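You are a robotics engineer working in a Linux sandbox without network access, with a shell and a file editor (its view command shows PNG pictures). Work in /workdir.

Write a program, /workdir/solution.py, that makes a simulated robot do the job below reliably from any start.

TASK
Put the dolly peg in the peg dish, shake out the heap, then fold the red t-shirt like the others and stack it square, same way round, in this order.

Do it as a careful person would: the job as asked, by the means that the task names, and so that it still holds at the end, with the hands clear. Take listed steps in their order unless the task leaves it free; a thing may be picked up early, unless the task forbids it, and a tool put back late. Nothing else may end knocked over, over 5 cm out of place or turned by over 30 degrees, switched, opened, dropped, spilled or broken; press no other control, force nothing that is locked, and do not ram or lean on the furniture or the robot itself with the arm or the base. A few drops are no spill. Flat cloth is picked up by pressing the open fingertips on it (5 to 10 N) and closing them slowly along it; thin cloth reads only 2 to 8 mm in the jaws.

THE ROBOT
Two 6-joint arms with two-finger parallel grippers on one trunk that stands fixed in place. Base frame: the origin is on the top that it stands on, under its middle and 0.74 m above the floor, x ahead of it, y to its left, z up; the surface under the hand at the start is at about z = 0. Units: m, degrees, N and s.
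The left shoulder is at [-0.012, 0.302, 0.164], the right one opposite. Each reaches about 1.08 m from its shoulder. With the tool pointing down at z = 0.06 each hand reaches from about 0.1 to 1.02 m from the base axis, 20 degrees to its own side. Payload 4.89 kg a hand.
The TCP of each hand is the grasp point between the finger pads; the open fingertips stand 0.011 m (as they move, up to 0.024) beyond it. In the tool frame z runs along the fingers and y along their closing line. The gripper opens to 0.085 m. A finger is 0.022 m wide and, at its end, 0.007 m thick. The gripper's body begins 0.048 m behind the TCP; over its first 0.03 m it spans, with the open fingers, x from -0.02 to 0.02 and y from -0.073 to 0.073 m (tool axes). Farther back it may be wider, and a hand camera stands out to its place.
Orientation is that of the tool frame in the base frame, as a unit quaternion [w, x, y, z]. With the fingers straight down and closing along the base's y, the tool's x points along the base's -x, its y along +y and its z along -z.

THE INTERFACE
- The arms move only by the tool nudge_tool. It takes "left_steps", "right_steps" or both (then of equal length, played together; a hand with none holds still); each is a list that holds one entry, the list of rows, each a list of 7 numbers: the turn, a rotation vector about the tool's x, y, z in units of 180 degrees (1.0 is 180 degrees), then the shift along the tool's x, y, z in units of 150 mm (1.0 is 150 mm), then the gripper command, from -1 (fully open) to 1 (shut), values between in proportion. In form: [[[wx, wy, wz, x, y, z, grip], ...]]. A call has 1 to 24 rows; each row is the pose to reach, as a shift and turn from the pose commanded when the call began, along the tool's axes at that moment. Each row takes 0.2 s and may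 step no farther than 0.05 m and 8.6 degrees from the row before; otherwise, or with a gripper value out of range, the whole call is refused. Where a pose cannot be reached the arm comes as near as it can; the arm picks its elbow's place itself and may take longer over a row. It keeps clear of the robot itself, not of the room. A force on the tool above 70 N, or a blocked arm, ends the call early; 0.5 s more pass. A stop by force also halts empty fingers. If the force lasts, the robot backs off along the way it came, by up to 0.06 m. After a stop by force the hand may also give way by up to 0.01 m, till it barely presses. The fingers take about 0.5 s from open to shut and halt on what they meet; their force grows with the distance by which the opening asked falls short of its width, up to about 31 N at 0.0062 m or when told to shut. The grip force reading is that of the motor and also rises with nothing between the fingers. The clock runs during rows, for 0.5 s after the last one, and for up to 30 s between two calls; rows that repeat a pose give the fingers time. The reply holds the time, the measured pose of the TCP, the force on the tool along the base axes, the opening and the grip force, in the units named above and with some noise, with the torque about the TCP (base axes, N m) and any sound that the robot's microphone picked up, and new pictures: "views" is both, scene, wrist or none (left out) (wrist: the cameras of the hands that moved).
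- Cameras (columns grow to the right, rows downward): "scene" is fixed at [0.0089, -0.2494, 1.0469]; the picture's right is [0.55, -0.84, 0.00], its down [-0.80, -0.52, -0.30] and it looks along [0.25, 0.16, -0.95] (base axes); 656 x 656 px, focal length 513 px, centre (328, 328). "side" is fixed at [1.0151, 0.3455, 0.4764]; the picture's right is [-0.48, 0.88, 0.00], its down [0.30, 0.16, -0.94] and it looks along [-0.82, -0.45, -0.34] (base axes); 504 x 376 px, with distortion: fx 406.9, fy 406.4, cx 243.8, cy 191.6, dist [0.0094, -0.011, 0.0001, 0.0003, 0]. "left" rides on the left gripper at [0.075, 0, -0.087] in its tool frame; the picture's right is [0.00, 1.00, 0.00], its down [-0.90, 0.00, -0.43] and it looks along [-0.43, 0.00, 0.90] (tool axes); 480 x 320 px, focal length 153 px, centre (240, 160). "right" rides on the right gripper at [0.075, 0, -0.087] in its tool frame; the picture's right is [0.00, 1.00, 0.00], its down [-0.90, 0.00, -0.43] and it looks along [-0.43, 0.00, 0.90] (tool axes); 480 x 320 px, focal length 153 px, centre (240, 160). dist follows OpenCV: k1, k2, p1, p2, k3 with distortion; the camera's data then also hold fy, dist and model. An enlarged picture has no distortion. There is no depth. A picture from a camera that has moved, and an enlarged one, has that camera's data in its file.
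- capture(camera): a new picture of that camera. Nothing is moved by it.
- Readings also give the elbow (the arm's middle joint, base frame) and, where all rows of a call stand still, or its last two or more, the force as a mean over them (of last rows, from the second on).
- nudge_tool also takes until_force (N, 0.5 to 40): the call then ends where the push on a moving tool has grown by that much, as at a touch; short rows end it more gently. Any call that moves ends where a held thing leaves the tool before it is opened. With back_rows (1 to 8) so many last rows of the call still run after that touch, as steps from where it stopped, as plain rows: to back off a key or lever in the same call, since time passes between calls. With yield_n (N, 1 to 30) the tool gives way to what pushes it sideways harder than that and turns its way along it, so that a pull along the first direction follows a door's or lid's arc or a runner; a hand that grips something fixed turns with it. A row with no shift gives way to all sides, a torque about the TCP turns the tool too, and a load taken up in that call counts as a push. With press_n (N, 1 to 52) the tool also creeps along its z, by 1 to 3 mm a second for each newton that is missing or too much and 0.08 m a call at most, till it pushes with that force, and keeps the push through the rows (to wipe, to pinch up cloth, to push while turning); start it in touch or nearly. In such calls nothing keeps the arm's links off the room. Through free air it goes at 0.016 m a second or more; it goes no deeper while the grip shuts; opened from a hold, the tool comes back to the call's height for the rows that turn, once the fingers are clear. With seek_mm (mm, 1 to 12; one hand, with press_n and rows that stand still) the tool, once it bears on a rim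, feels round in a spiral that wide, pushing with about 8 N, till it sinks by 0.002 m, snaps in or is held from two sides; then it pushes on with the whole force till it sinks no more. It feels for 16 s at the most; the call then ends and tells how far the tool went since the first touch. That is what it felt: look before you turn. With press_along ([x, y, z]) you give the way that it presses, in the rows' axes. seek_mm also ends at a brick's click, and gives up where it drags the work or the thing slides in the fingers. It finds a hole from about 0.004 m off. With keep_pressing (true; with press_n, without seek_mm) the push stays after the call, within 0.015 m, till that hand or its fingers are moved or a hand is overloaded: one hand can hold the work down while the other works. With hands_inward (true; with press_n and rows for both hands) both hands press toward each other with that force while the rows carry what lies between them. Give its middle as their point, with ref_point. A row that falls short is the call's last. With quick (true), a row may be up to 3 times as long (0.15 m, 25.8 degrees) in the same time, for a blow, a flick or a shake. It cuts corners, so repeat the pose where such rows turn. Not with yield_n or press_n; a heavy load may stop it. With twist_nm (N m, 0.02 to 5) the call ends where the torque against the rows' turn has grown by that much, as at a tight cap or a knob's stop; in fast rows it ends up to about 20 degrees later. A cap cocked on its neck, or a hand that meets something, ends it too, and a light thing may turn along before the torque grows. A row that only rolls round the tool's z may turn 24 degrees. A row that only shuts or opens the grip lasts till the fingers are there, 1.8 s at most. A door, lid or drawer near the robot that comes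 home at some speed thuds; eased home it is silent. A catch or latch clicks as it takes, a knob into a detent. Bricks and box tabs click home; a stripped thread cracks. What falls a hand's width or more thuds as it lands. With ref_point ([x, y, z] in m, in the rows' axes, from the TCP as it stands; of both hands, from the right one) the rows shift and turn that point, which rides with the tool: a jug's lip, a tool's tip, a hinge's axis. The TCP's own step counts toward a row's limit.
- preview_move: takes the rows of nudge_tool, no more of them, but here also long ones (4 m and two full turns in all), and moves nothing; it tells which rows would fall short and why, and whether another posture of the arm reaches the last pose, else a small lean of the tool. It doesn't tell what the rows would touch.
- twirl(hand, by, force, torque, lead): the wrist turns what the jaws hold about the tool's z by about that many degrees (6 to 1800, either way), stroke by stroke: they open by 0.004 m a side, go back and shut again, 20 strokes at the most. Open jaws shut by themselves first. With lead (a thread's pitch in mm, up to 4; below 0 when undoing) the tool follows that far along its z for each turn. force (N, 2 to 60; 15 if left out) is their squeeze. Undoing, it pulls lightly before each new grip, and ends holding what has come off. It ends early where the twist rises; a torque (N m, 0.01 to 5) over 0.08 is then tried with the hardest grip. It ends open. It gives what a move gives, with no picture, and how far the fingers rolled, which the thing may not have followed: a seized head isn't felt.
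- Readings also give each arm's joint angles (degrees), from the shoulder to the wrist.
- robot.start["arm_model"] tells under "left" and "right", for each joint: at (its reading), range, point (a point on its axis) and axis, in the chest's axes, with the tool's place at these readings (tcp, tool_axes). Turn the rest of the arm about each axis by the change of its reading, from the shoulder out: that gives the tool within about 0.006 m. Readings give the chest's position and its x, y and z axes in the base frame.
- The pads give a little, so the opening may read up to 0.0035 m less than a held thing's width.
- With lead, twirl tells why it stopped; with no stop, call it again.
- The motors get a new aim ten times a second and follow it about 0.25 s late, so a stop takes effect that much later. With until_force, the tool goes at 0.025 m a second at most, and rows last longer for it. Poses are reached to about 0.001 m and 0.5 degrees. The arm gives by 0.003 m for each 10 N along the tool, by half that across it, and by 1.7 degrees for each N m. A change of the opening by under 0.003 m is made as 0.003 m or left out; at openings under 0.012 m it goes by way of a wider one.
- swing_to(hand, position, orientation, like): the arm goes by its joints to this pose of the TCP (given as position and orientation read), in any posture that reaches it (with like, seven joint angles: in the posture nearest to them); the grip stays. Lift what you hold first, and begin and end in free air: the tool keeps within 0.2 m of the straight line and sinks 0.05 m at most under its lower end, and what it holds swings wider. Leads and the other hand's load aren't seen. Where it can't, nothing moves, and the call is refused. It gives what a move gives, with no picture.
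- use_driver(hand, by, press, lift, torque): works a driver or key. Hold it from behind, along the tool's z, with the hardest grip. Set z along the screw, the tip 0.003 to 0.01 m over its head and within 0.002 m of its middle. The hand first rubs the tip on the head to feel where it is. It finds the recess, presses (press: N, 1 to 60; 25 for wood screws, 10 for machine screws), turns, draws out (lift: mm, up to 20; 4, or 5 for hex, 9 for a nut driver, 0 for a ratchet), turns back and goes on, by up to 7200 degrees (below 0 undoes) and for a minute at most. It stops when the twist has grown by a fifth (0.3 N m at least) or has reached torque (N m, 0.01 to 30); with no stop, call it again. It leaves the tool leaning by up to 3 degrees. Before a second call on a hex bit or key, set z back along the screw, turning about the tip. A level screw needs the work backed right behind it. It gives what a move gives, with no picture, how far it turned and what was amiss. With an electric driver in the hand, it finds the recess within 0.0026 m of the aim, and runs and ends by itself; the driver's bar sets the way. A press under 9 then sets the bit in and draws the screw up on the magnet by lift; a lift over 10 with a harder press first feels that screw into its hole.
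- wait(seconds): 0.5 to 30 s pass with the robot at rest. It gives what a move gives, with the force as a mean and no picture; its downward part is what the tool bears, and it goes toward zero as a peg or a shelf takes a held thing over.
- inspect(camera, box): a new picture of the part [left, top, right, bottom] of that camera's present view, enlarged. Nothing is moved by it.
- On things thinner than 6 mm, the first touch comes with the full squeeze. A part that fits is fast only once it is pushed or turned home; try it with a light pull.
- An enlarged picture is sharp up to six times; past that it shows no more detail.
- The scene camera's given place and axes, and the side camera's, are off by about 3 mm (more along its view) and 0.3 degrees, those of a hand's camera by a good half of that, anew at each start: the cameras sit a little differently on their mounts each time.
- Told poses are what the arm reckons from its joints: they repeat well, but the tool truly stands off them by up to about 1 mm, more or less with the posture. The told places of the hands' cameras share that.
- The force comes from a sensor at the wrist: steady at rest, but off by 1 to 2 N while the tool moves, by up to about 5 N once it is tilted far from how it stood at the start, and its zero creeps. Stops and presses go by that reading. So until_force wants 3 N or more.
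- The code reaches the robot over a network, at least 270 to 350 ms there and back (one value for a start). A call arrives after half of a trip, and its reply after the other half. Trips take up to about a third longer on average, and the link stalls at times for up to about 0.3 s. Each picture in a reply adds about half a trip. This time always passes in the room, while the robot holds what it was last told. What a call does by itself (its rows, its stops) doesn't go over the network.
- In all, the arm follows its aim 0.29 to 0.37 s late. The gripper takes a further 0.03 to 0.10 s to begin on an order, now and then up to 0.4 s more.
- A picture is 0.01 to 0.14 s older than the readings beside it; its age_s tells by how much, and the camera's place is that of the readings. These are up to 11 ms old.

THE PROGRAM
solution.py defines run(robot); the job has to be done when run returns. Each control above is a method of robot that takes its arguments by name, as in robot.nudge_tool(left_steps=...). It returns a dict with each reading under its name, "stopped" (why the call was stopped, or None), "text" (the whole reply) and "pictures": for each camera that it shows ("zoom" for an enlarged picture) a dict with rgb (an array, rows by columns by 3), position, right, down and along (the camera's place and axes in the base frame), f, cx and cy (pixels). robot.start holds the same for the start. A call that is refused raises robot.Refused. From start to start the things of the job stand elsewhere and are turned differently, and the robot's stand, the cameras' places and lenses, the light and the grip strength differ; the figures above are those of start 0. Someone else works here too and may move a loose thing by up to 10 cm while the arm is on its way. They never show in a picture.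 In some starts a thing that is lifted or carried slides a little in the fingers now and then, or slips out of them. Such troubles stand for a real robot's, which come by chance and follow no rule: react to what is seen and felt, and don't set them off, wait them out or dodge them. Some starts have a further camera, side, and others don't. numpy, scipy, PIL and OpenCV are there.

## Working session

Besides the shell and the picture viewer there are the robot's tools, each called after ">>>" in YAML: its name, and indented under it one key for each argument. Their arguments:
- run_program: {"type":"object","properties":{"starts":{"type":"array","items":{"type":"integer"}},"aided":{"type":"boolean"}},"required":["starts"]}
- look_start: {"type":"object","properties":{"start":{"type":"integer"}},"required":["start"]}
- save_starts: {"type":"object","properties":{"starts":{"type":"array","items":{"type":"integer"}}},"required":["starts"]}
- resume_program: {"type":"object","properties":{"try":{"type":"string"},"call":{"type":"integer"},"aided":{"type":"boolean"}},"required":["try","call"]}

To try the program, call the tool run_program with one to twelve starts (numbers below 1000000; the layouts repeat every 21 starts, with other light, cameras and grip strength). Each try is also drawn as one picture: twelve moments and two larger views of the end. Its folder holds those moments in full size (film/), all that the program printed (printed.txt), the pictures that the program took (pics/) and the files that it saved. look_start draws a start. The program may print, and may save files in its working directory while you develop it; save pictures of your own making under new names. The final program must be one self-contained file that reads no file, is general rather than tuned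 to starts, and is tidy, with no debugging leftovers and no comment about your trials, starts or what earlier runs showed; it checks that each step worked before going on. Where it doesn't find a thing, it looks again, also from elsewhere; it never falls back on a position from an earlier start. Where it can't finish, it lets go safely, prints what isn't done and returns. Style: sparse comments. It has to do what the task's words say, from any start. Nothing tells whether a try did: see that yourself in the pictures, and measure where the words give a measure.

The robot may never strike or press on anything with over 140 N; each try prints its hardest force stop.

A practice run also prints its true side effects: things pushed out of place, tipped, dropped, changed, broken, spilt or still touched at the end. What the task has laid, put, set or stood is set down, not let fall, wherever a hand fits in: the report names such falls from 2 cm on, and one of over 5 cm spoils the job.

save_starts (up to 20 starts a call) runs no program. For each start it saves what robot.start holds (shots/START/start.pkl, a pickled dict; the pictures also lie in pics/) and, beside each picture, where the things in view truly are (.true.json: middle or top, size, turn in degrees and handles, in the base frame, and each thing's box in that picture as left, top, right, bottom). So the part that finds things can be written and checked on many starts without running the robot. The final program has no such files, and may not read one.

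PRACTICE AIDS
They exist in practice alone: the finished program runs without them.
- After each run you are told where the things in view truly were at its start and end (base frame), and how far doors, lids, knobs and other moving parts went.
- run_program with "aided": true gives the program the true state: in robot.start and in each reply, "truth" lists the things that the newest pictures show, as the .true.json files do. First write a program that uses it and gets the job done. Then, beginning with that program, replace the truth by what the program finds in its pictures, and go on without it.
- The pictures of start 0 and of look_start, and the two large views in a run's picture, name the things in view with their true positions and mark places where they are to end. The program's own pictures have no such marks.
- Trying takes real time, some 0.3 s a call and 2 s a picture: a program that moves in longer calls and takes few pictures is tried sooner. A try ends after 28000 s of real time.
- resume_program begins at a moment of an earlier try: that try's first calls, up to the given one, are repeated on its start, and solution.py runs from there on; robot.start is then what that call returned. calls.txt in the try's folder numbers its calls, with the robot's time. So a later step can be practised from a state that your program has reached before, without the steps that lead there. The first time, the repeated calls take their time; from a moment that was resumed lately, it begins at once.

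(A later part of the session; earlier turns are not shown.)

```bash
cd /workdir && cat src/a_head.py src/x_dbg.py src/x_dev.py src/b_arms.py
```

```text
"""Put the dolly peg in its dish, shake out the red t-shirt, fold it like the others and stack it."""
import itertools

import cv2
import numpy as np
from scipy import ndimage, optimize
from scipy.spatial.transform import Rotation

HANDS = ("left", "right")
SIDE = {"left": 1, "right": -1}
OTHER = {"left": "right", "right": "left"}
WIDE = 0.085
UP = np.array([0.0, 0.0, 1.0])


class GiveUp(Exception):
    pass


def first(items):
    return items[0]


def norm(v):
    return np.linalg.norm(v, axis=-1)


def unit(v):
    v = np.asarray(v, float)
    return v / np.maximum(norm(v), 1e-9)[..., None]


def heading(v):
    v = np.asarray(v, float)
    return np.degrees(np.arctan2(v[..., 1], v[..., 0]))


def towards(angle):
    return np.stack([np.cos(np.radians(angle)), np.sin(np.radians(angle))], -1)


def across(v):
    v = np.asarray(v, float)
    return np.stack([-v[..., 1], v[..., 0]], -1)


def wrap(angle, period=360):
    return (angle + period / 2) % period - period / 2


def at_height(xy, z):
    xy = np.asarray(xy, float)[..., :2]
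    return np.concatenate([xy, np.broadcast_to(z, xy.shape[:-1])[..., None]], -1)


import time as _t, os as _os, pickle as _pk, sys as _sys
_T0 = _t.time(); _LOG = []
VAR = dict(shift=0.0, extra=0.012, rise=0.3, tries=1, steps=11, folds=[("sleeve", "hem")])
def log(*a):
    line = ' '.join(str(x) for x in a); _LOG.append(line)
    if VAR.get('print'): print(line)
    else: open('log.txt', 'a').write(line + '\n')
def truth(arms):
    return [(x.get('lies_open'), x.get('top_z')) for x in arms.now.get('truth', []) if x['name'] == 'red t-shirt'] or ''
np.set_printoptions(suppress=True, linewidth=200)
def dump(job):
    if VAR.get('mock'): return
    r = job.room; F = lambda f: (f.origin, f.angle)
    _pk.dump(dict(model=job.robot.start['arm_model'], edge=r.edge.astype('f4'), fixed=r.fixed, things={k: (F(v[0]), *v[1:]) for k, v in r.things.items()},
                  pile_size=job.pile_size), open('state.pkl', 'wb'))
def revive(robot, path, centre, radius=0.3):
    d = _pk.load(open(path, 'rb'))
    class R:
        start = {**robot.start, 'arm_model': d['model']}
        def __getattr__(s, k): return getattr(robot, k)
    job = Job(R())
    r = job.room = Room.__new__(Room)
    r.cells = r.CORNER + r.CELL * lattice(*map(np.arange, r.SHAPE)); r.edge, r.fixed, r.things = d['edge'], d['fixed'], {}
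    r.note(**{k: (Frame(*v[0]), *v[1:]) for k, v in d['things'].items()})
    job.pile, job.pile_size = r.things['pile'][0], d['pile_size']
    job.arms.ground, job.hands = r.height, Hands(job.arms, r)
    job.centre, job.radius = np.array(centre, float), radius
    job.plan_sites()
    return job
def dev(robot):
    if VAR.get('mock'): return False
    try: log('cwd', _os.getcwd(), _os.path.exists('/workdir/src/x_dev.py'))
    except Exception as e: log(e)
    k = int(abs(robot.start['left_position'][0] * 1e4 + robot.start['right_position'][1] * 1e4)) % 4
    VAR['folds'] = [[("sleeve", "hem")], [("sleeve",), ("hem",)], [("hem",), ("sleeve",)], [("sleeve", "hem")]][k]
    log('VAR', VAR)
    return False
# ---------------------------------------------------------------- arms
# A pose is [x, y, z, yaw, lean x, lean y, opening] of the shut fingertips. At yaw 0 the jaws close
# along the base's y; the lean (degrees) is the way that the fingers point, off the vertical.

TIP = 0.0243
CAMERA = np.array([0.075, 0, -0.088 - TIP])
LEANS = np.vstack([[0, 0]] + [size * towards(np.arange(n) * 360 / n) for size, n in ((11, 6), (23, 12), (37, 14))])


def pose(xy, z, yaw, opening=0.0, lean=(0, 0)):
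    xy, lean = np.asarray(xy, float), np.asarray(lean, float)
    return np.stack(np.broadcast_arrays(xy[..., 0], xy[..., 1], z, yaw, lean[..., 0], lean[..., 1], opening), -1)


def changed(old, xy=None, z=None, yaw=None, opening=None, lean=None):
    new = np.array(old, float)
    for where, value in ((slice(0, 2), xy), (2, z), (3, yaw), (slice(4, 6), lean), (6, opening)):
        if value is not None:
            new[..., where] = value
    return new


def tool_turn(poses):
    poses = np.atleast_2d(poses)
    nil = np.zeros(len(poses))
    lean = Rotation.from_rotvec(np.c_[poses[:, 5], -poses[:, 4], nil], degrees=True)
    return lean * Rotation.from_rotvec(np.c_[nil, nil, poses[:, 3]], degrees=True) * Rotation.from_quat([0, 1, 0, 0])


def segment_gaps(a, b, c, d):
    u, v, w = b - a, d - c, a - c
    uu, uv, vv, uw, vw = (np.einsum("...i,...i", p, q) for p, q in ((u, u), (u, v), (v, v), (u, w), (v, w)))
    s = np.clip((uv * vw - vv * uw) / (uu * vv - uv ** 2 + 1e-12), 0, 1)
    t = np.clip((uv * s + vw) / (vv + 1e-12), 0, 1)
    s = np.clip((uv * t - uw) / (uu + 1e-12), 0, 1)
    return norm(w + s[..., None] * u - t[..., None] * v)


def least_gap(one, other):
    """Between two sets of capsules, each given as (starts, ends, radii)."""
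    (a, b, r), (c, d, s) = one, other
    gaps = segment_gaps(a[..., :, None, :], b[..., :, None, :], c[..., None, :, :], d[..., None, :, :])
    return (gaps - r[:, None] - s).min((-1, -2))


def some(capsules, which):
    return capsules[0][..., which, :], capsules[1][..., which, :], capsules[2][which]


def lack(value, least):
    return np.maximum(least - value, 0)


class Arm:
    """Reach and outline (capsules, from the base out to the hand's camera) of one arm."""
    RADII = np.array([0.075, 0.062, 0.052, 0.062, 0.044, 0.042, 0.042, 0.042, 0.022, 0.014, 0.022])
    MAST = (np.array([[0.03, 0, 0.03], [-0.04, 0, 0.1]]), np.array([[-0.04, 0, 0.1], [-0.04, 0, 1]]), np.array([0.04, 0.03]))
    NEAREST, FARTHEST = 0.21, 0.785

    def __init__(self, start, hand):
        model = start["arm_model"][hand]
        point = np.array(model["point"]) + start["chest position"]
        axis = np.array(model["axis"])
        self.side, self.base = SIDE[hand], point[0]
        flat = point - np.outer((point - self.base) @ axis[1], axis[1])
        wrist = point[5] + axis[5] * ((point[6] - point[5]) @ axis[5])
        self.upper, self.fore = norm(flat[3] - flat[1]), norm(flat[4] - flat[3])
        self.offset, self.link = abs((wrist - self.base) @ axis[1]), norm(wrist - point[5])
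        self.tool = norm(np.array(model["tcp"]) + start["chest position"] - wrist) + TIP

    def solve(self, poses):
        poses = np.atleast_2d(poses)
        axes = tool_turn(poses).as_matrix()
        wrist = poses[:, :3] - self.tool * axes[..., 2]
        out = (wrist - self.base)[:, :2]
        swing = heading(out) + self.side * np.degrees(np.arcsin(self.offset / np.maximum(norm(out), self.offset)))
        ahead = at_height(towards(swing), 0)
        inward = self.side * np.cross(ahead, UP)
        link = unit(self.side * np.cross(inward, axes[..., 2]))
        knuckle = wrist - self.link * link - self.offset * inward
        return dict(axes=axes, wrist=wrist, swing=swing, ahead=ahead, inward=inward, link=link, knuckle=knuckle,
                    span=norm(knuckle - self.base), radial=((knuckle - self.base) * ahead).sum(-1))

    def slack(self, poses):
        """By how much (m) the poses lie inside the arm's easy reach."""
        s = self.solve(poses)
        return np.minimum.reduce([self.FARTHEST - s["span"], s["span"] - self.NEAREST, s["radial"] - 0.13])

    def leaned(self, poses, most=55):
        """The poses, leaned away from the base or toward it as little as reach asks."""
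        poses = np.array(np.atleast_2d(poses), float)
        short = np.nonzero(self.slack(poses) < 0)[0]
        if len(short):
            far = self.solve(poses[short])["span"] > self.FARTHEST
            way = unit(poses[short, :2] - self.base[:2]) * np.where(far, 1, -1)[:, None]
            low, high = np.zeros(len(short)), lack((poses[short, 4:6] * way).sum(-1), most)
            for _ in range(8):
                trial = poses[short]
                trial[:, 4:6] += way * (low + high)[:, None] / 2
                good = self.slack(trial) >= 0
                low, high = np.where(good, low, (low + high) / 2), np.where(good, (low + high) / 2, high)
            poses[short, 4:6] += way * high[:, None]
        return poses

    def capsules(self, poses):
        poses = np.atleast_2d(poses)
        s = self.solve(poses)
        tip, inward, knuckle, wrist = poses[:, :3], s["inward"], s["knuckle"], s["wrist"]
        base = self.base + 0 * tip
        x, y, z = s["axes"].transpose(2, 0, 1)
        span = np.minimum(s["span"], self.upper + self.fore - 1e-4)
        rise = np.arctan2(knuckle[:, 2] - base[:, 2], s["radial"])
        rise += np.arccos(np.clip((span ** 2 + self.upper ** 2 - self.fore ** 2) / (2 * span * self.upper), -1, 1))
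        elbow = base + self.upper * (np.cos(rise)[:, None] * s["ahead"] + np.sin(rise)[:, None] * UP)
        jaws, pads = np.maximum(poses[:, 6:] / 2 + 0.01, 0.042) * y, poses[:, 6:] / 2 * y
        ends = [(base - 0.12 * UP, base), (base, base + 0.16 * inward), (base + 0.138 * inward, elbow + 0.138 * inward),
                (elbow + 0.16 * inward, elbow), (elbow, knuckle), (knuckle - 0.02 * inward, knuckle + self.offset * inward),
                (wrist - (self.link + 0.03) * s["link"], wrist), (wrist - 0.03 * z, tip - 0.134 * z),
                (tip - 0.079 * z - jaws, tip - 0.079 * z + jaws), (tip - 0.024 * z - pads, tip - 0.024 * z + pads),
                (tip - 0.144 * z, tip - 0.119 * z + 0.075 * x)]
        return (*np.array(ends).transpose(1, 2, 0, 3), self.RADII)

    def strain(self, poses, ground):
        """A penalty for poses out of reach, wound up, or near the table, the mast or the arm's own base."""
        poses = np.atleast_2d(poses)
        body = self.capsules(poses)
        a, b, radii = some(body, [5, 6, 7, 8, 10])
        height = np.minimum(*[p[..., 2] - ground(p[..., :2]) for p in (a, b)]) - radii
        mast = least_gap(some(body, slice(2, None)), self.MAST)
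        own = least_gap(some(body, slice(7, None)), some(body, slice(0, 3)))
        twist = np.abs(poses[:, 3] - self.solve(poses)["swing"])
        return (4000 * (lack(self.slack(poses), -0.002) + lack(height.min(-1), 0.01)) + 6 * lack(152, twist)
                + 2000 * (lack(mast, 0.03) + lack(own, 0.025)))

    def yaw_near(self, xy, yaw, period=360):
        """The equal of a yaw that winds the wrist least."""
        easy = self.solve(pose(xy, 0.1, 0))["swing"].reshape(np.shape(xy)[:-1])
        return easy + wrap(yaw - easy, period)


class Arms:
    """Plans and plays runs of poses on both arms and keeps track of what was commanded."""
    MARGIN = 0.04

    def __init__(self, robot):
        self.robot, self.now = robot, dict(robot.start)
        self.arm = {h: Arm(robot.start, h) for h in HANDS}
        self.sent = {h: pose((0, 0), 0, 0, min(self.opening(h), WIDE)) for h in HANDS}
        self.ground = lambda xy: 0 * xy[..., 0]
        for h in HANDS:
            self.reread(h)

    def call(self, name, **arguments):
        reply = getattr(self.robot, name)(**arguments)
        self.now.update(reply)
        return reply

    def turn(self, hand):
        return Rotation.from_quat(np.roll(self.now[hand + "_orientation"], -1))

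    def place(self, hand):
        return self.now[hand + "_position"] + self.turn(hand).apply(TIP * UP)

    def opening(self, hand):
        return self.now[hand + "_opening"]

    def reread(self, hand):
        z, place = self.turn(hand).apply(UP), self.place(hand)
        lean = unit(z[:2]) * np.degrees(np.arccos(np.clip(-z[2], -1, 1)))
        upright = Rotation.from_rotvec([-lean[1], lean[0], 0], degrees=True) * self.turn(hand)
        yaw = self.arm[hand].yaw_near(place[:2], heading(upright.apply([-1, 0, 0])))
        self.sent[hand] = pose(place, place[2], yaw, self.sent[hand][6], lean)

    def body(self, hand, poses=None):
        return self.arm[hand].capsules(self.sent[hand] if poses is None else poses)

    def clearance(self, poses):
        return least_gap(*[self.body(h, poses.get(h)) for h in HANDS])

    def awkward(self, hand, wanted, taken):
        """The cost of taking one pose for another; near the table a lean along the jaws costs most."""
        extra = taken[:, 4:6] - wanted[:, 4:6]
        askew = np.abs((extra * towards(taken[:, 3] + 90)).sum(-1))
        low = wanted[:, 2] < 0.012
        return (0.2 + 0.4 * low) * norm(extra) + 1.2 * low * askew + self.arm[hand].strain(taken, self.ground)

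    def leanings(self, hand, wanted):
        """A pose with every spare lean, and their costs."""
        taken = self.arm[hand].leaned(changed([wanted] * len(LEANS), lean=wanted[4:6] + LEANS))
        return taken, self.awkward(hand, wanted[None], taken)

    def choices(self, wanted):
        """The leanings of both hands, and the cost of each pair of them."""
        taken, cost = zip(*[self.leanings(h, wanted[h]) if h in wanted else (self.sent[h][None], np.zeros(1)) for h in HANDS])
        taken = dict(zip(HANDS, taken))
        (a, b, radii), right = (self.body(h, taken[h]) for h in HANDS)
        gap = least_gap((a[:, None], b[:, None], radii), right)
        return taken, cost[0][:, None] + cost[1] + 2000 * lack(gap, self.MARGIN)

    def plain_cost(self, ways):
        taken = {h: self.arm[h].leaned(w) for h, w in ways.items()}
        strain = sum(self.arm[h].strain(t, self.ground) for h, t in taken.items())
        return taken, strain + 2000 * lack(self.clearance(taken), self.MARGIN)

    def eased(self, ways):
        """The ways, with the leans that keep the arms clear of each other and of the room."""
        ways = self.track(ways, 0.12, 40)
        taken, cost = self.plain_cost(ways)
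        if cost.max() < 1:
            return taken
        last, total, trail = {h: self.sent[h][None] for h in HANDS}, np.zeros((1, 1)), []
        for wanted in zip(*ways.values()):
            taken, cost = self.choices(dict(zip(ways, wanted)))
            left, right = (norm(last[h][:, None, 4:6] - taken[h][:, 4:6]) ** 2 / 60 for h in HANDS)
            by_left = total[:, None, :] + left[:, :, None]
            by_both = by_left.min(0)[:, :, None] + right
            trail.append((taken, by_left.argmin(0), by_both.argmin(1)))
            last, total = taken, by_both.min(1) + cost
        i, j = np.unravel_index(total.argmin(), total.shape)
        best = {h: [] for h in HANDS}
        for taken, left, right in trail[::-1]:
            best["left"].append(taken["left"][i])
            best["right"].append(taken["right"][j])
            i, j = left[i, right[i, j]], right[i, j]
        return {h: np.array(best[h][::-1]) for h in ways}

    def track(self, ways, step=0.048, turn=8.2):
        """Rows (as poses) through the waypoints; all hands pass their n-th waypoints together."""
        last, rows = self.sent, {h: [] for h in ways}
        for goals in zip(*ways.values()):
            goals = dict(zip(ways, goals))
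            count = int(np.ceil(max(max(norm(goal[:3] - last[h][:3]) / step, norm(goal[3:6] - last[h][3:6]) / turn, 1)
                                    for h, goal in goals.items())))
            for h, goal in goals.items():
                rows[h] += list(np.linspace(last[h], goal, count + 1)[1:])
            last = goals
        return {h: np.array(r) for h, r in rows.items()}

    def play(self, track, **options):
        """Sends the rows; returns whether all of them ran."""
        track = {h: self.arm[h].leaned(t) for h, t in track.items()}
        limit = (0.149, 25.5) if options.get("quick") else (0.0495, 8.5)
        while True:
            before, over = {h: np.vstack([self.sent[h], t[:-1]]) for h, t in track.items()}, False
            for h, t in track.items():
                was, will = tool_turn(before[h]), tool_turn(t)
                shift = t[:, :3] - before[h][:, :3] - will.apply(TIP * UP) + was.apply(TIP * UP)
                over = over | (norm(shift) > limit[0]) | (np.degrees((was.inv() * will).magnitude()) > limit[1])
            if not over.any():
                break
            track = {h: np.insert(t, np.nonzero(over)[0], ((t + before[h]) / 2)[over], 0) for h, t in track.items()}
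        row = 0
        while row < len(over):
            count = min(24, len(over) - row)
            for h, t in track.items():
                wound = np.nonzero(norm(t[row:row + count, 3:6] - self.sent[h][3:6]) > 150)[0]
                count = min([count, *wound])
            if not self.send({h: t[row:row + count] for h, t in track.items()}, options):
                return False
            row += count
        return True

    def send(self, rows, options):
        steps = {}
        for h, t in rows.items():
            back = tool_turn(self.sent[h])[0].inv()
            turn = back * tool_turn(t)
            shift = back.apply(t[:, :3] - self.sent[h][:3]) - turn.apply(TIP * UP) + TIP * UP
            grip = np.clip(1 - 2 * t[:, 6] / WIDE, -1, 1)
            steps[h + "_steps"] = [np.c_[turn.as_rotvec() / np.pi, shift / 0.15, grip].tolist()]
        reply = self.call("nudge_tool", **steps, **options)
        done = not reply["stopped"] and all(norm(self.place(h) - t[-1, :3]) < 0.1 if "press_n" in options
                                            else norm(self.place(h) - t[-1, :3]) < 0.025 for h, t in rows.items())
        short = "out of reach" in reply["text"]
        for h, t in rows.items():
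            steady = np.ptp(np.vstack([self.sent[h], t])[:, 3:6], axis=0).max() < 0.01
            opening = t[-1, 6] if done or np.ptp(t[:, 6]) == 0 else self.sent[h][6]
            self.sent[h] = changed(t[-1], opening=opening)
            if short or not (done or steady):
                self.reread(h)
            elif not done or "press_n" in options:
                self.sent[h][:3] = self.place(h)
        if short or not done and 'until_force' not in options: log('   STOP', reply['stopped'], [l for l in reply['text'].split('\n') if 'reach' in l or 'clear' in l or 'short' in l], {h: (t[-1].round(2).tolist(), self.sent[h].round(2).tolist()) for h, t in rows.items()}, 'gap %.3f' % self.clearance({})[0])  #DBG
        return done

    def run(self, ways, step=0.048, rest=0, **options):
        track = self.track(ways, step, 20 if options.get("quick") else 8.2)
        return self.play({h: np.vstack([t] + [t[-1]] * rest) for h, t in track.items()}, **options)

    def go(self, ways, step=0.048, rest=0):
        return self.run(self.eased(ways), step, rest)

    def arc(self, hand, goal):
        """Waypoints that rise and swing round the arm's base to the goal."""
        base, now = self.arm[hand].base[:2], self.sent[hand]
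        way = np.linspace(now, goal, 4)
        ends = np.array([now[:2], goal[:2]]) - base
        way[:, :2] = base + np.linspace(*norm(ends), 4)[:, None] * towards(np.linspace(*heading(ends), 4))
        way[:3, 2] = np.maximum(way[:3, 2], 0.15)
        way[1:, 6] = goal[6]
        return way

    def park(self, hand, busy, sight):
        """A pose for an idle hand, clear of the other's poses, of what hangs from them and of lines of sight."""
        arm, other = self.arm[hand], self.arm[OTHER[hand]]
        xy = arm.base[:2] + 0.42 * towards(arm.side * np.array([10, 35, 60, 85, 110]))
        parks = np.vstack([changed(self.sent[hand], z=max(self.sent[hand][2], 0.25)),
                           pose(xy, 0.3, arm.yaw_near(xy, self.sent[hand][3], 60), self.sent[hand][6])])
        a, b, radii = arm.capsules(parks)
        busy = other.leaned(np.vstack([busy, changed(busy, z=0.1)]))
        gap = least_gap((a[:, None], b[:, None], radii), other.capsules(busy)).min(1)
        hiding = lack(least_gap(some((a, b, radii), slice(1, None)), sight), 0.04) if sight else 0
        return parks[np.argmin(2 * lack(gap, 0.1) + hiding + 0.001 * np.arange(len(parks)))]

    def untangle(self):
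        """Draws both hands up and back toward their own sides."""
        goals = {h: changed(p, p[:2] + 0.12 * unit(self.arm[h].base[:2] + (0.3, 0) - p[:2]), max(p[2], 0.2)) for h, p in self.sent.items()}
        self.go({h: [changed(self.sent[h], z=goal[2]), goal] for h, goal in goals.items()})

    def fly(self, goals, busy=(), sight=None, rest=0):
        """Brings free hands to their goals, together or in turn; a hand without a goal makes room."""
        goals = dict(goals)
        for h in set(HANDS) - set(goals):
            goals[h] = self.park(h, np.vstack([goals[OTHER[h]], *busy]), sight)
        for _ in range(4):
            ways = {h: self.arc(h, goals[h]) for h in HANDS}
            orders = [ways] + [{h: np.vstack([ways[h], [goals[h]] * 3]), OTHER[h]: ways[OTHER[h]][[0, 0, 0, 0, 1, 2, 3]]}
                               for h in HANDS]
            costs = [self.plain_cost(self.track(order, 0.1, 40))[1].max() + 10 * bool(k) for k, order in enumerate(orders)]
            for k in np.argsort(costs):
                ways = self.eased(orders[k])
                if self.clearance(self.track(ways)).min() > min(0.015, self.clearance({})[0] - 0.003):
                    return self.run(ways, 0.1, rest, quick=True)
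            log('   UNTANGLE', {h: (self.sent[h].round(2).tolist(), goals[h].round(2).tolist()) for h in HANDS})  #DBG
            self.untangle()
        return False
```

```bash
cd /workdir && cat src/c_view.py src/d_shirt.py
```

```text
# ---------------------------------------------------------------- pictures

class View:
    """A picture with its camera and the parts of the robot that stand in its way."""

    def __init__(self, picture, capsules=()):
        self.rgb = np.ascontiguousarray(picture["rgb"])
        self.position = np.array(picture["position"], float)
        self.axes = np.array([picture["right"], picture["down"], picture["along"]], float)
        self.f, self.centre = picture["f"], np.array([picture["cx"], picture["cy"]]) - 0.5
        self.size = np.array(self.rgb.shape[1::-1])
        self.r, self.g, self.b = np.moveaxis(np.log(cv2.GaussianBlur(self.rgb.astype(np.float32), (0, 0), 0.8) + 4), -1, 0)
        self.open = np.ones(self.r.shape, np.uint8)
        for a, b, radius in capsules:
            for point in np.linspace(a, b, 30):
                depth = (point - self.position) @ self.axes[2]
                if depth > 0.03:
                    size = self.f * radius * norm(point - self.position) / depth ** 2
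                    cv2.circle(self.open, np.int32(self.pixel(point)).tolist(), int(min(size, 400)), 0, -1)

    def pixel(self, points):
        local = (np.asarray(points, float) - self.position) @ self.axes.T
        return self.centre + self.f * local[..., :2] / np.maximum(local[..., 2:], 1e-3)

    def ground(self, pixels, z=0.0):
        rays = at_height((np.asarray(pixels, float) - self.centre) / self.f, 1.0) @ self.axes
        return (self.position + rays * (z - self.position[2]) / np.minimum(rays[..., 2:], -1e-3))[..., :2]

    def sample(self, image, points, z=0.0):
        """The image's values where a grid of points at height z shows."""
        where = np.clip(self.pixel(at_height(points, z)), -9, 9999).astype(np.float32)
        return cv2.remap(np.asarray(image, np.float32), where[..., 0], where[..., 1], cv2.INTER_LINEAR)

    def tint(self):
        return np.dstack([self.r - self.g, self.b - self.g])

    def red(self):
        r, g, b = np.exp([self.r, self.g, self.b])
        return (r > 1.55 * g) & (r > 1.45 * b) & (g - b < 0.2 * (r - b))

    def outlines(self, mask, z):
        """Outlines of the mask's patches on the plane at z, the largest first."""
        rings = cv2.findContours(mask.astype(np.uint8), cv2.RETR_EXTERNAL, cv2.CHAIN_APPROX_NONE)[0]
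        rings = [self.ground(ring[:, 0], z) for ring in rings if len(ring) > 12]
        return sorted((Outline(ring) for ring in rings if norm(ring).max() < 1.6), key=lambda o: -o.area)

    def whole(self, outline, z=0.0):
        """Whether all round the outline is in sight."""
        ring = outline.centre + (outline.ring - outline.centre) * 1.04
        return self.sample(self.open, ring[None], z).mean() > 0.97

    def neckline(self, nape, z, cloth):
        """How clearly the bowed seam of a front neckline shows on the cloth, behind a frame that stands on the nape."""
        grid = nape.world(lattice(np.arange(-110, 45), np.arange(-75, 75)) / 1000)
        shade = ndimage.gaussian_filter(self.sample(self.r, grid, z), 0.8)
        depth = ndimage.distance_transform_edt(ndimage.binary_fill_holes(self.sample(cloth, grid, z) > 0.5))
        lines = ndimage.maximum_filter(np.minimum(ndimage.grey_closing(shade, (7, 7)) - shade, 0.1) * (depth > 18), 2)
        aside, best = np.arange(-45, 45), 0.0
        for bend, slope in itertools.product(np.arange(0.008, 0.0181, 0.002), np.arange(-0.3, 0.31, 0.075)):
            rows = np.round(bend * aside ** 2 + slope * aside).astype(int) + 10
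            arcs = np.array([lines[row:row + 90, k:k + 60] for k, row in enumerate(rows)]) * (depth[10:100, 45:105] > 35)
            best = max(best, np.sort(arcs.reshape(6, 15, -1).mean(1), 0)[:3].mean(0).max())
        return best

    def find_box(self, feature, size, z, centre, radius, cell, allowed, rim=None):
        """Contrast and frame of the rectangle (or rim) that stands out best from all its sides."""
        (length, width), band = size, max(0.007, 2 * cell)

        def best_at(angle, centre, radius):
            axis = np.arange(-radius, radius, cell)
            cells = lattice(axis, axis)
            points = Frame(centre, angle).world(cells)
            values = self.sample(feature, points, z)

            def mean(x, y, long, wide):
                blurred = cv2.blur(values, (round(wide / cell) | 1, round(long / cell) | 1))
                return np.roll(blurred, (-round(x / cell), -round(y / cell)), (0, 1))

            def sides(out, thick):
                return np.array([mean(way * (length / 2 + out), 0, thick, width * 0.8) for way in (1, -1)]
                                + [mean(0, way * (width / 2 + out), length * 0.9, thick) for way in (1, -1)])

            thirds = np.array([mean(k * length / 3, 0, length / 3, width) for k in (-1, 0, 1)])
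            inner, outer = sides(-rim / 2, rim) if rim else thirds, sides(band / 2 + cell, band)
            score = (inner.min(0) - outer.max(0) + inner.mean(0) - outer.mean(0)) / 2
            score[(norm(cells) > radius - length / 2 - band) | ~allowed(points)] = -1
            peak = np.unravel_index(score.argmax(), score.shape)
            return score[peak], angle, *points[peak]

        _, angle, *centre = max(best_at(angle, centre, radius) for angle in range(0, 180, 6))
        score, angle, *centre = max(best_at(angle + more, centre, length * 0.75) for more in range(-4, 5))
        return score, Frame(centre, angle)


class Frame:
    """Plane coordinates: along a heading from an origin, and to the left of it."""

    def __init__(self, origin, angle):
        self.origin, self.angle = np.array(origin, float), float(angle)
        self.axes = np.array([towards(angle), towards(angle + 90)])

    def world(self, local):
        return self.origin + np.asarray(local, float) @ self.axes

    def local(self, points):
        return (np.asarray(points, float) - self.origin) @ self.axes.T

    def beyond(self, points, size):
        """How far points lie outside a rectangle of this size about the origin."""
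        return (np.abs(self.local(points)) - np.array(size) / 2).max(-1)


def lattice(xs, ys):
    return np.stack(np.meshgrid(xs, ys, indexing="ij"), -1)


def paint(polygons, corner, cell, shape):
    """Fills polygons on a raster whose first index runs along x."""
    image = np.zeros(shape, np.uint8)
    for polygon in polygons:
        if len(polygon) > 2:
            cv2.fillPoly(image, [np.int32(np.round((polygon - corner)[:, ::-1] / cell * 16))], 1, shift=4)
    return image


def spaced(polygon, step):
    ring = np.vstack([polygon, polygon[:1]])
    run = np.r_[0, np.cumsum(norm(np.diff(ring, axis=0)))]
    stops = np.linspace(0, run[-1], max(int(run[-1] / step), 8), endpoint=False)
    return np.stack([np.interp(stops, run, ring[:, k]) for k in (0, 1)], -1)


class Outline:
    """A patch on the table, as a ring of points."""

    def __init__(self, ring):
        self.ring = ndimage.gaussian_filter1d(spaced(ring, 0.002), 0.7, axis=0, mode="wrap")
        self.polygon = self.ring.astype(np.float32)
        moments = cv2.moments(self.polygon * 1000)
        self.area = moments["m00"] / 1e6
        self.centre = np.array([moments["m10"], moments["m01"]]) / max(moments["m00"], 1e-9) / 1000

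    def depth(self, point):
        """How far inside the point lies."""
        return cv2.pointPolygonTest(self.polygon * 1000, tuple(float(v) * 1000 for v in point), True) / 1000

    def box(self):
        """Middle, heading of the long side, length and width of the least rectangle round it."""
        middle, sides, angle = cv2.minAreaRect(self.polygon * 1000)
        return np.array(middle) / 1000, angle + 90 * (sides[1] > sides[0]), max(sides) / 1000, min(sides) / 1000

    def nearest(self, point):
        return self.ring[np.argmin(norm(self.ring - point))]

    def farthest(self, way, near=None, within=0.04):
        ring = self.ring
        if near is not None:
            ring = ring[norm(ring - near) < max(within, norm(ring - near).min() + 0.01)]
        return ring[np.argmax(ring @ way)]

    def outward(self, point, radius=0.03):
        """The way out of the patch at a point of its edge."""
        around = lattice(*[np.arange(-radius, radius + 1e-6, 0.002)] * 2)
        inside = paint([self.ring], point - radius, 0.002, around.shape[:2]) * (norm(around) < radius)
        return -unit(around[inside > 0].sum(0))


# ---------------------------------------------------------------- the shirt's shape
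# The cut of the tee, from the middle of the hem: [toward the collar, sideways].

CUT = dict(hem=(0, 0.159), armpit=(0.256, 0.157), cuff=(0.253, 0.198), tip=(0.342, 0.235),
           shoulder=(0.394, 0.128), neck=(0.422, 0.062), collar=(0.434, 0.052))
NAPE = np.array([0.418, 0.0])
PATTERN = np.array([*CUT.values(), NAPE, *[(s, -x) for s, x in list(CUT.values())[::-1]]])
MIDDLE = np.array([0.225, 0.0])


def mark(name, side):
    return np.array(CUT[name]) * (1, side)


def clipped(polygon, normal, offset):
    """The part of the polygon on the near side of a line."""
    height, kept = polygon @ normal - offset, []
    for a, b, here, there in zip(polygon, np.roll(polygon, -1, 0), height, np.roll(height, -1)):
        if here <= 0:
            kept.append(a)
        if here * there < 0:
            kept.append(a + (b - a) * here / (here - there))
    return np.array(kept).reshape(-1, 2)


class Lie:
    """The pattern laid on the table, with the part beyond one crease turned over."""
    ROUNDING = 0.006

    def __init__(self, x, y, angle, crease=0.0, beyond=1.0):
        self.numbers = np.array([x, y, angle, crease, beyond], float)
        self.frame, self.normal, self.offset = Frame((x, y), angle), towards(crease), beyond + towards(crease) @ MIDDLE

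    def turned(self, point):
        return np.asarray(point) @ self.normal > self.offset

    def world(self, points):
        over = np.maximum(np.asarray(points) @ self.normal - self.offset, 0)
        return self.frame.world(points - MIDDLE - (over + np.maximum(over - self.ROUNDING, 0))[..., None] * self.normal)

    def parts(self):
        return [self.world(clipped(PATTERN, way * self.normal, way * self.offset)) for way in (1, -1)]

    def cover(self, point):
        """How far a point of the pattern lies from the other layer; below 0 where they overlap."""
        other = self.parts()[0 if self.turned(point) else 1]
        return -Outline(other).depth(self.world(point)) if len(other) > 2 else 1.0


class Matcher:
    """Finds the lie of the pattern that best explains an outline."""
    COARSE, FINE = (0.014, 48), (0.003, 240)

    def __init__(self):
        self.lies = [Lie(0, 0, 0)]
        for crease in range(0, 360, 8):
            far = ((PATTERN - MIDDLE) @ towards(crease)).max()
            self.lies += [Lie(0, 0, 0, crease, beyond) for beyond in np.arange(0, far - 0.03, 0.014)]
        cells = lattice(*[np.arange(self.FINE[1]) - self.FINE[1] / 2] * 2) * self.FINE[0]
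        self.centres = np.array([cells[self.raster(lie.parts(), 0, *self.FINE) > 0].mean(0) for lie in self.lies])
        self.shapes = np.array([self.raster(lie.parts(), centre, *self.COARSE).ravel()
                                for lie, centre in zip(self.lies, self.centres)], np.float32)

    @staticmethod
    def raster(polygons, centre, cell, count):
        return paint(polygons, centre - np.full(2, cell * count / 2), cell, (count, count))

    def misfit(self, lie, outline, seen):
        return np.count_nonzero(self.raster(lie.parts(), outline.centre, *self.FINE) != seen) / seen.sum()

    def fit(self, outline, flat=False):
        """Lies with their share of unexplained area, the best first."""
        angles = np.arange(0, 360, 5)
        turned = np.array([self.raster([Frame(outline.centre, a).local(outline.ring)], 0, *self.COARSE).ravel()
                           for a in angles], np.float32)
        shapes = self.shapes[:1] if flat else self.shapes
        wrong = shapes.sum(1)[:, None] + turned.sum(1) - 2 * shapes @ turned.T
        seen, guesses = self.raster([outline.ring], outline.centre, *self.FINE), []
        for k, a in zip(*np.unravel_index(np.argsort(wrong, axis=None)[:400], wrong.shape)):
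            origin = outline.centre - Frame((0, 0), angles[a]).world(self.centres[k])
            lie = Lie(*origin, angles[a], *self.lies[k].numbers[3:])
            if len(guesses) < 5 and all(self.apart(lie, other) > 0.06 for other in guesses):
                guesses.append(lie)
        steps = np.array([0.008, 0.008, 3, 4, 0.008])[:3 if flat else 5]
        fits = []
        for lie in guesses:
            guess = lie.numbers[:len(steps)]
            best = optimize.minimize(lambda v: self.misfit(Lie(*(guess + v * steps)), outline, seen), 0 * steps,
                                     method="Nelder-Mead", options=dict(maxfev=160, xatol=0.05, fatol=1e-3, initial_simplex=np.vstack(
                                         [0 * steps, np.eye(len(steps))])))
            fits.append((best.fun, Lie(*(guess + best.x * steps))))
        return sorted(fits, key=first)

    def flat(self, outline):
        """Misfit and frame of the pattern laid flat, set by the body alone, and the body's worst fault (m)."""
        misfit, lie = self.fit(outline, flat=True)[0]
        ring = spaced(PATTERN, 0.008)
        body = ring[(ring[:, 0] < 0.21) | (np.abs(ring[:, 1]) < 0.115)]

        def gaps(numbers):
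            return np.array([outline.depth(p) for p in Frame(numbers[:2], numbers[2]).world(body)])
        best = optimize.least_squares(gaps, [*lie.world(np.zeros(2)), lie.frame.angle], loss="soft_l1", f_scale=0.003,
                                      x_scale=[0.01, 0.01, 2], diff_step=1e-3, max_nfev=20)
        return misfit, Frame(best.x[:2], best.x[2]), np.sort(np.abs(best.fun))[-4]

    @staticmethod
    def apart(one, other):
        return min(norm(one.world(PATTERN) - other.world(PATTERN * (1, side))).max() for side in (1, -1))
```

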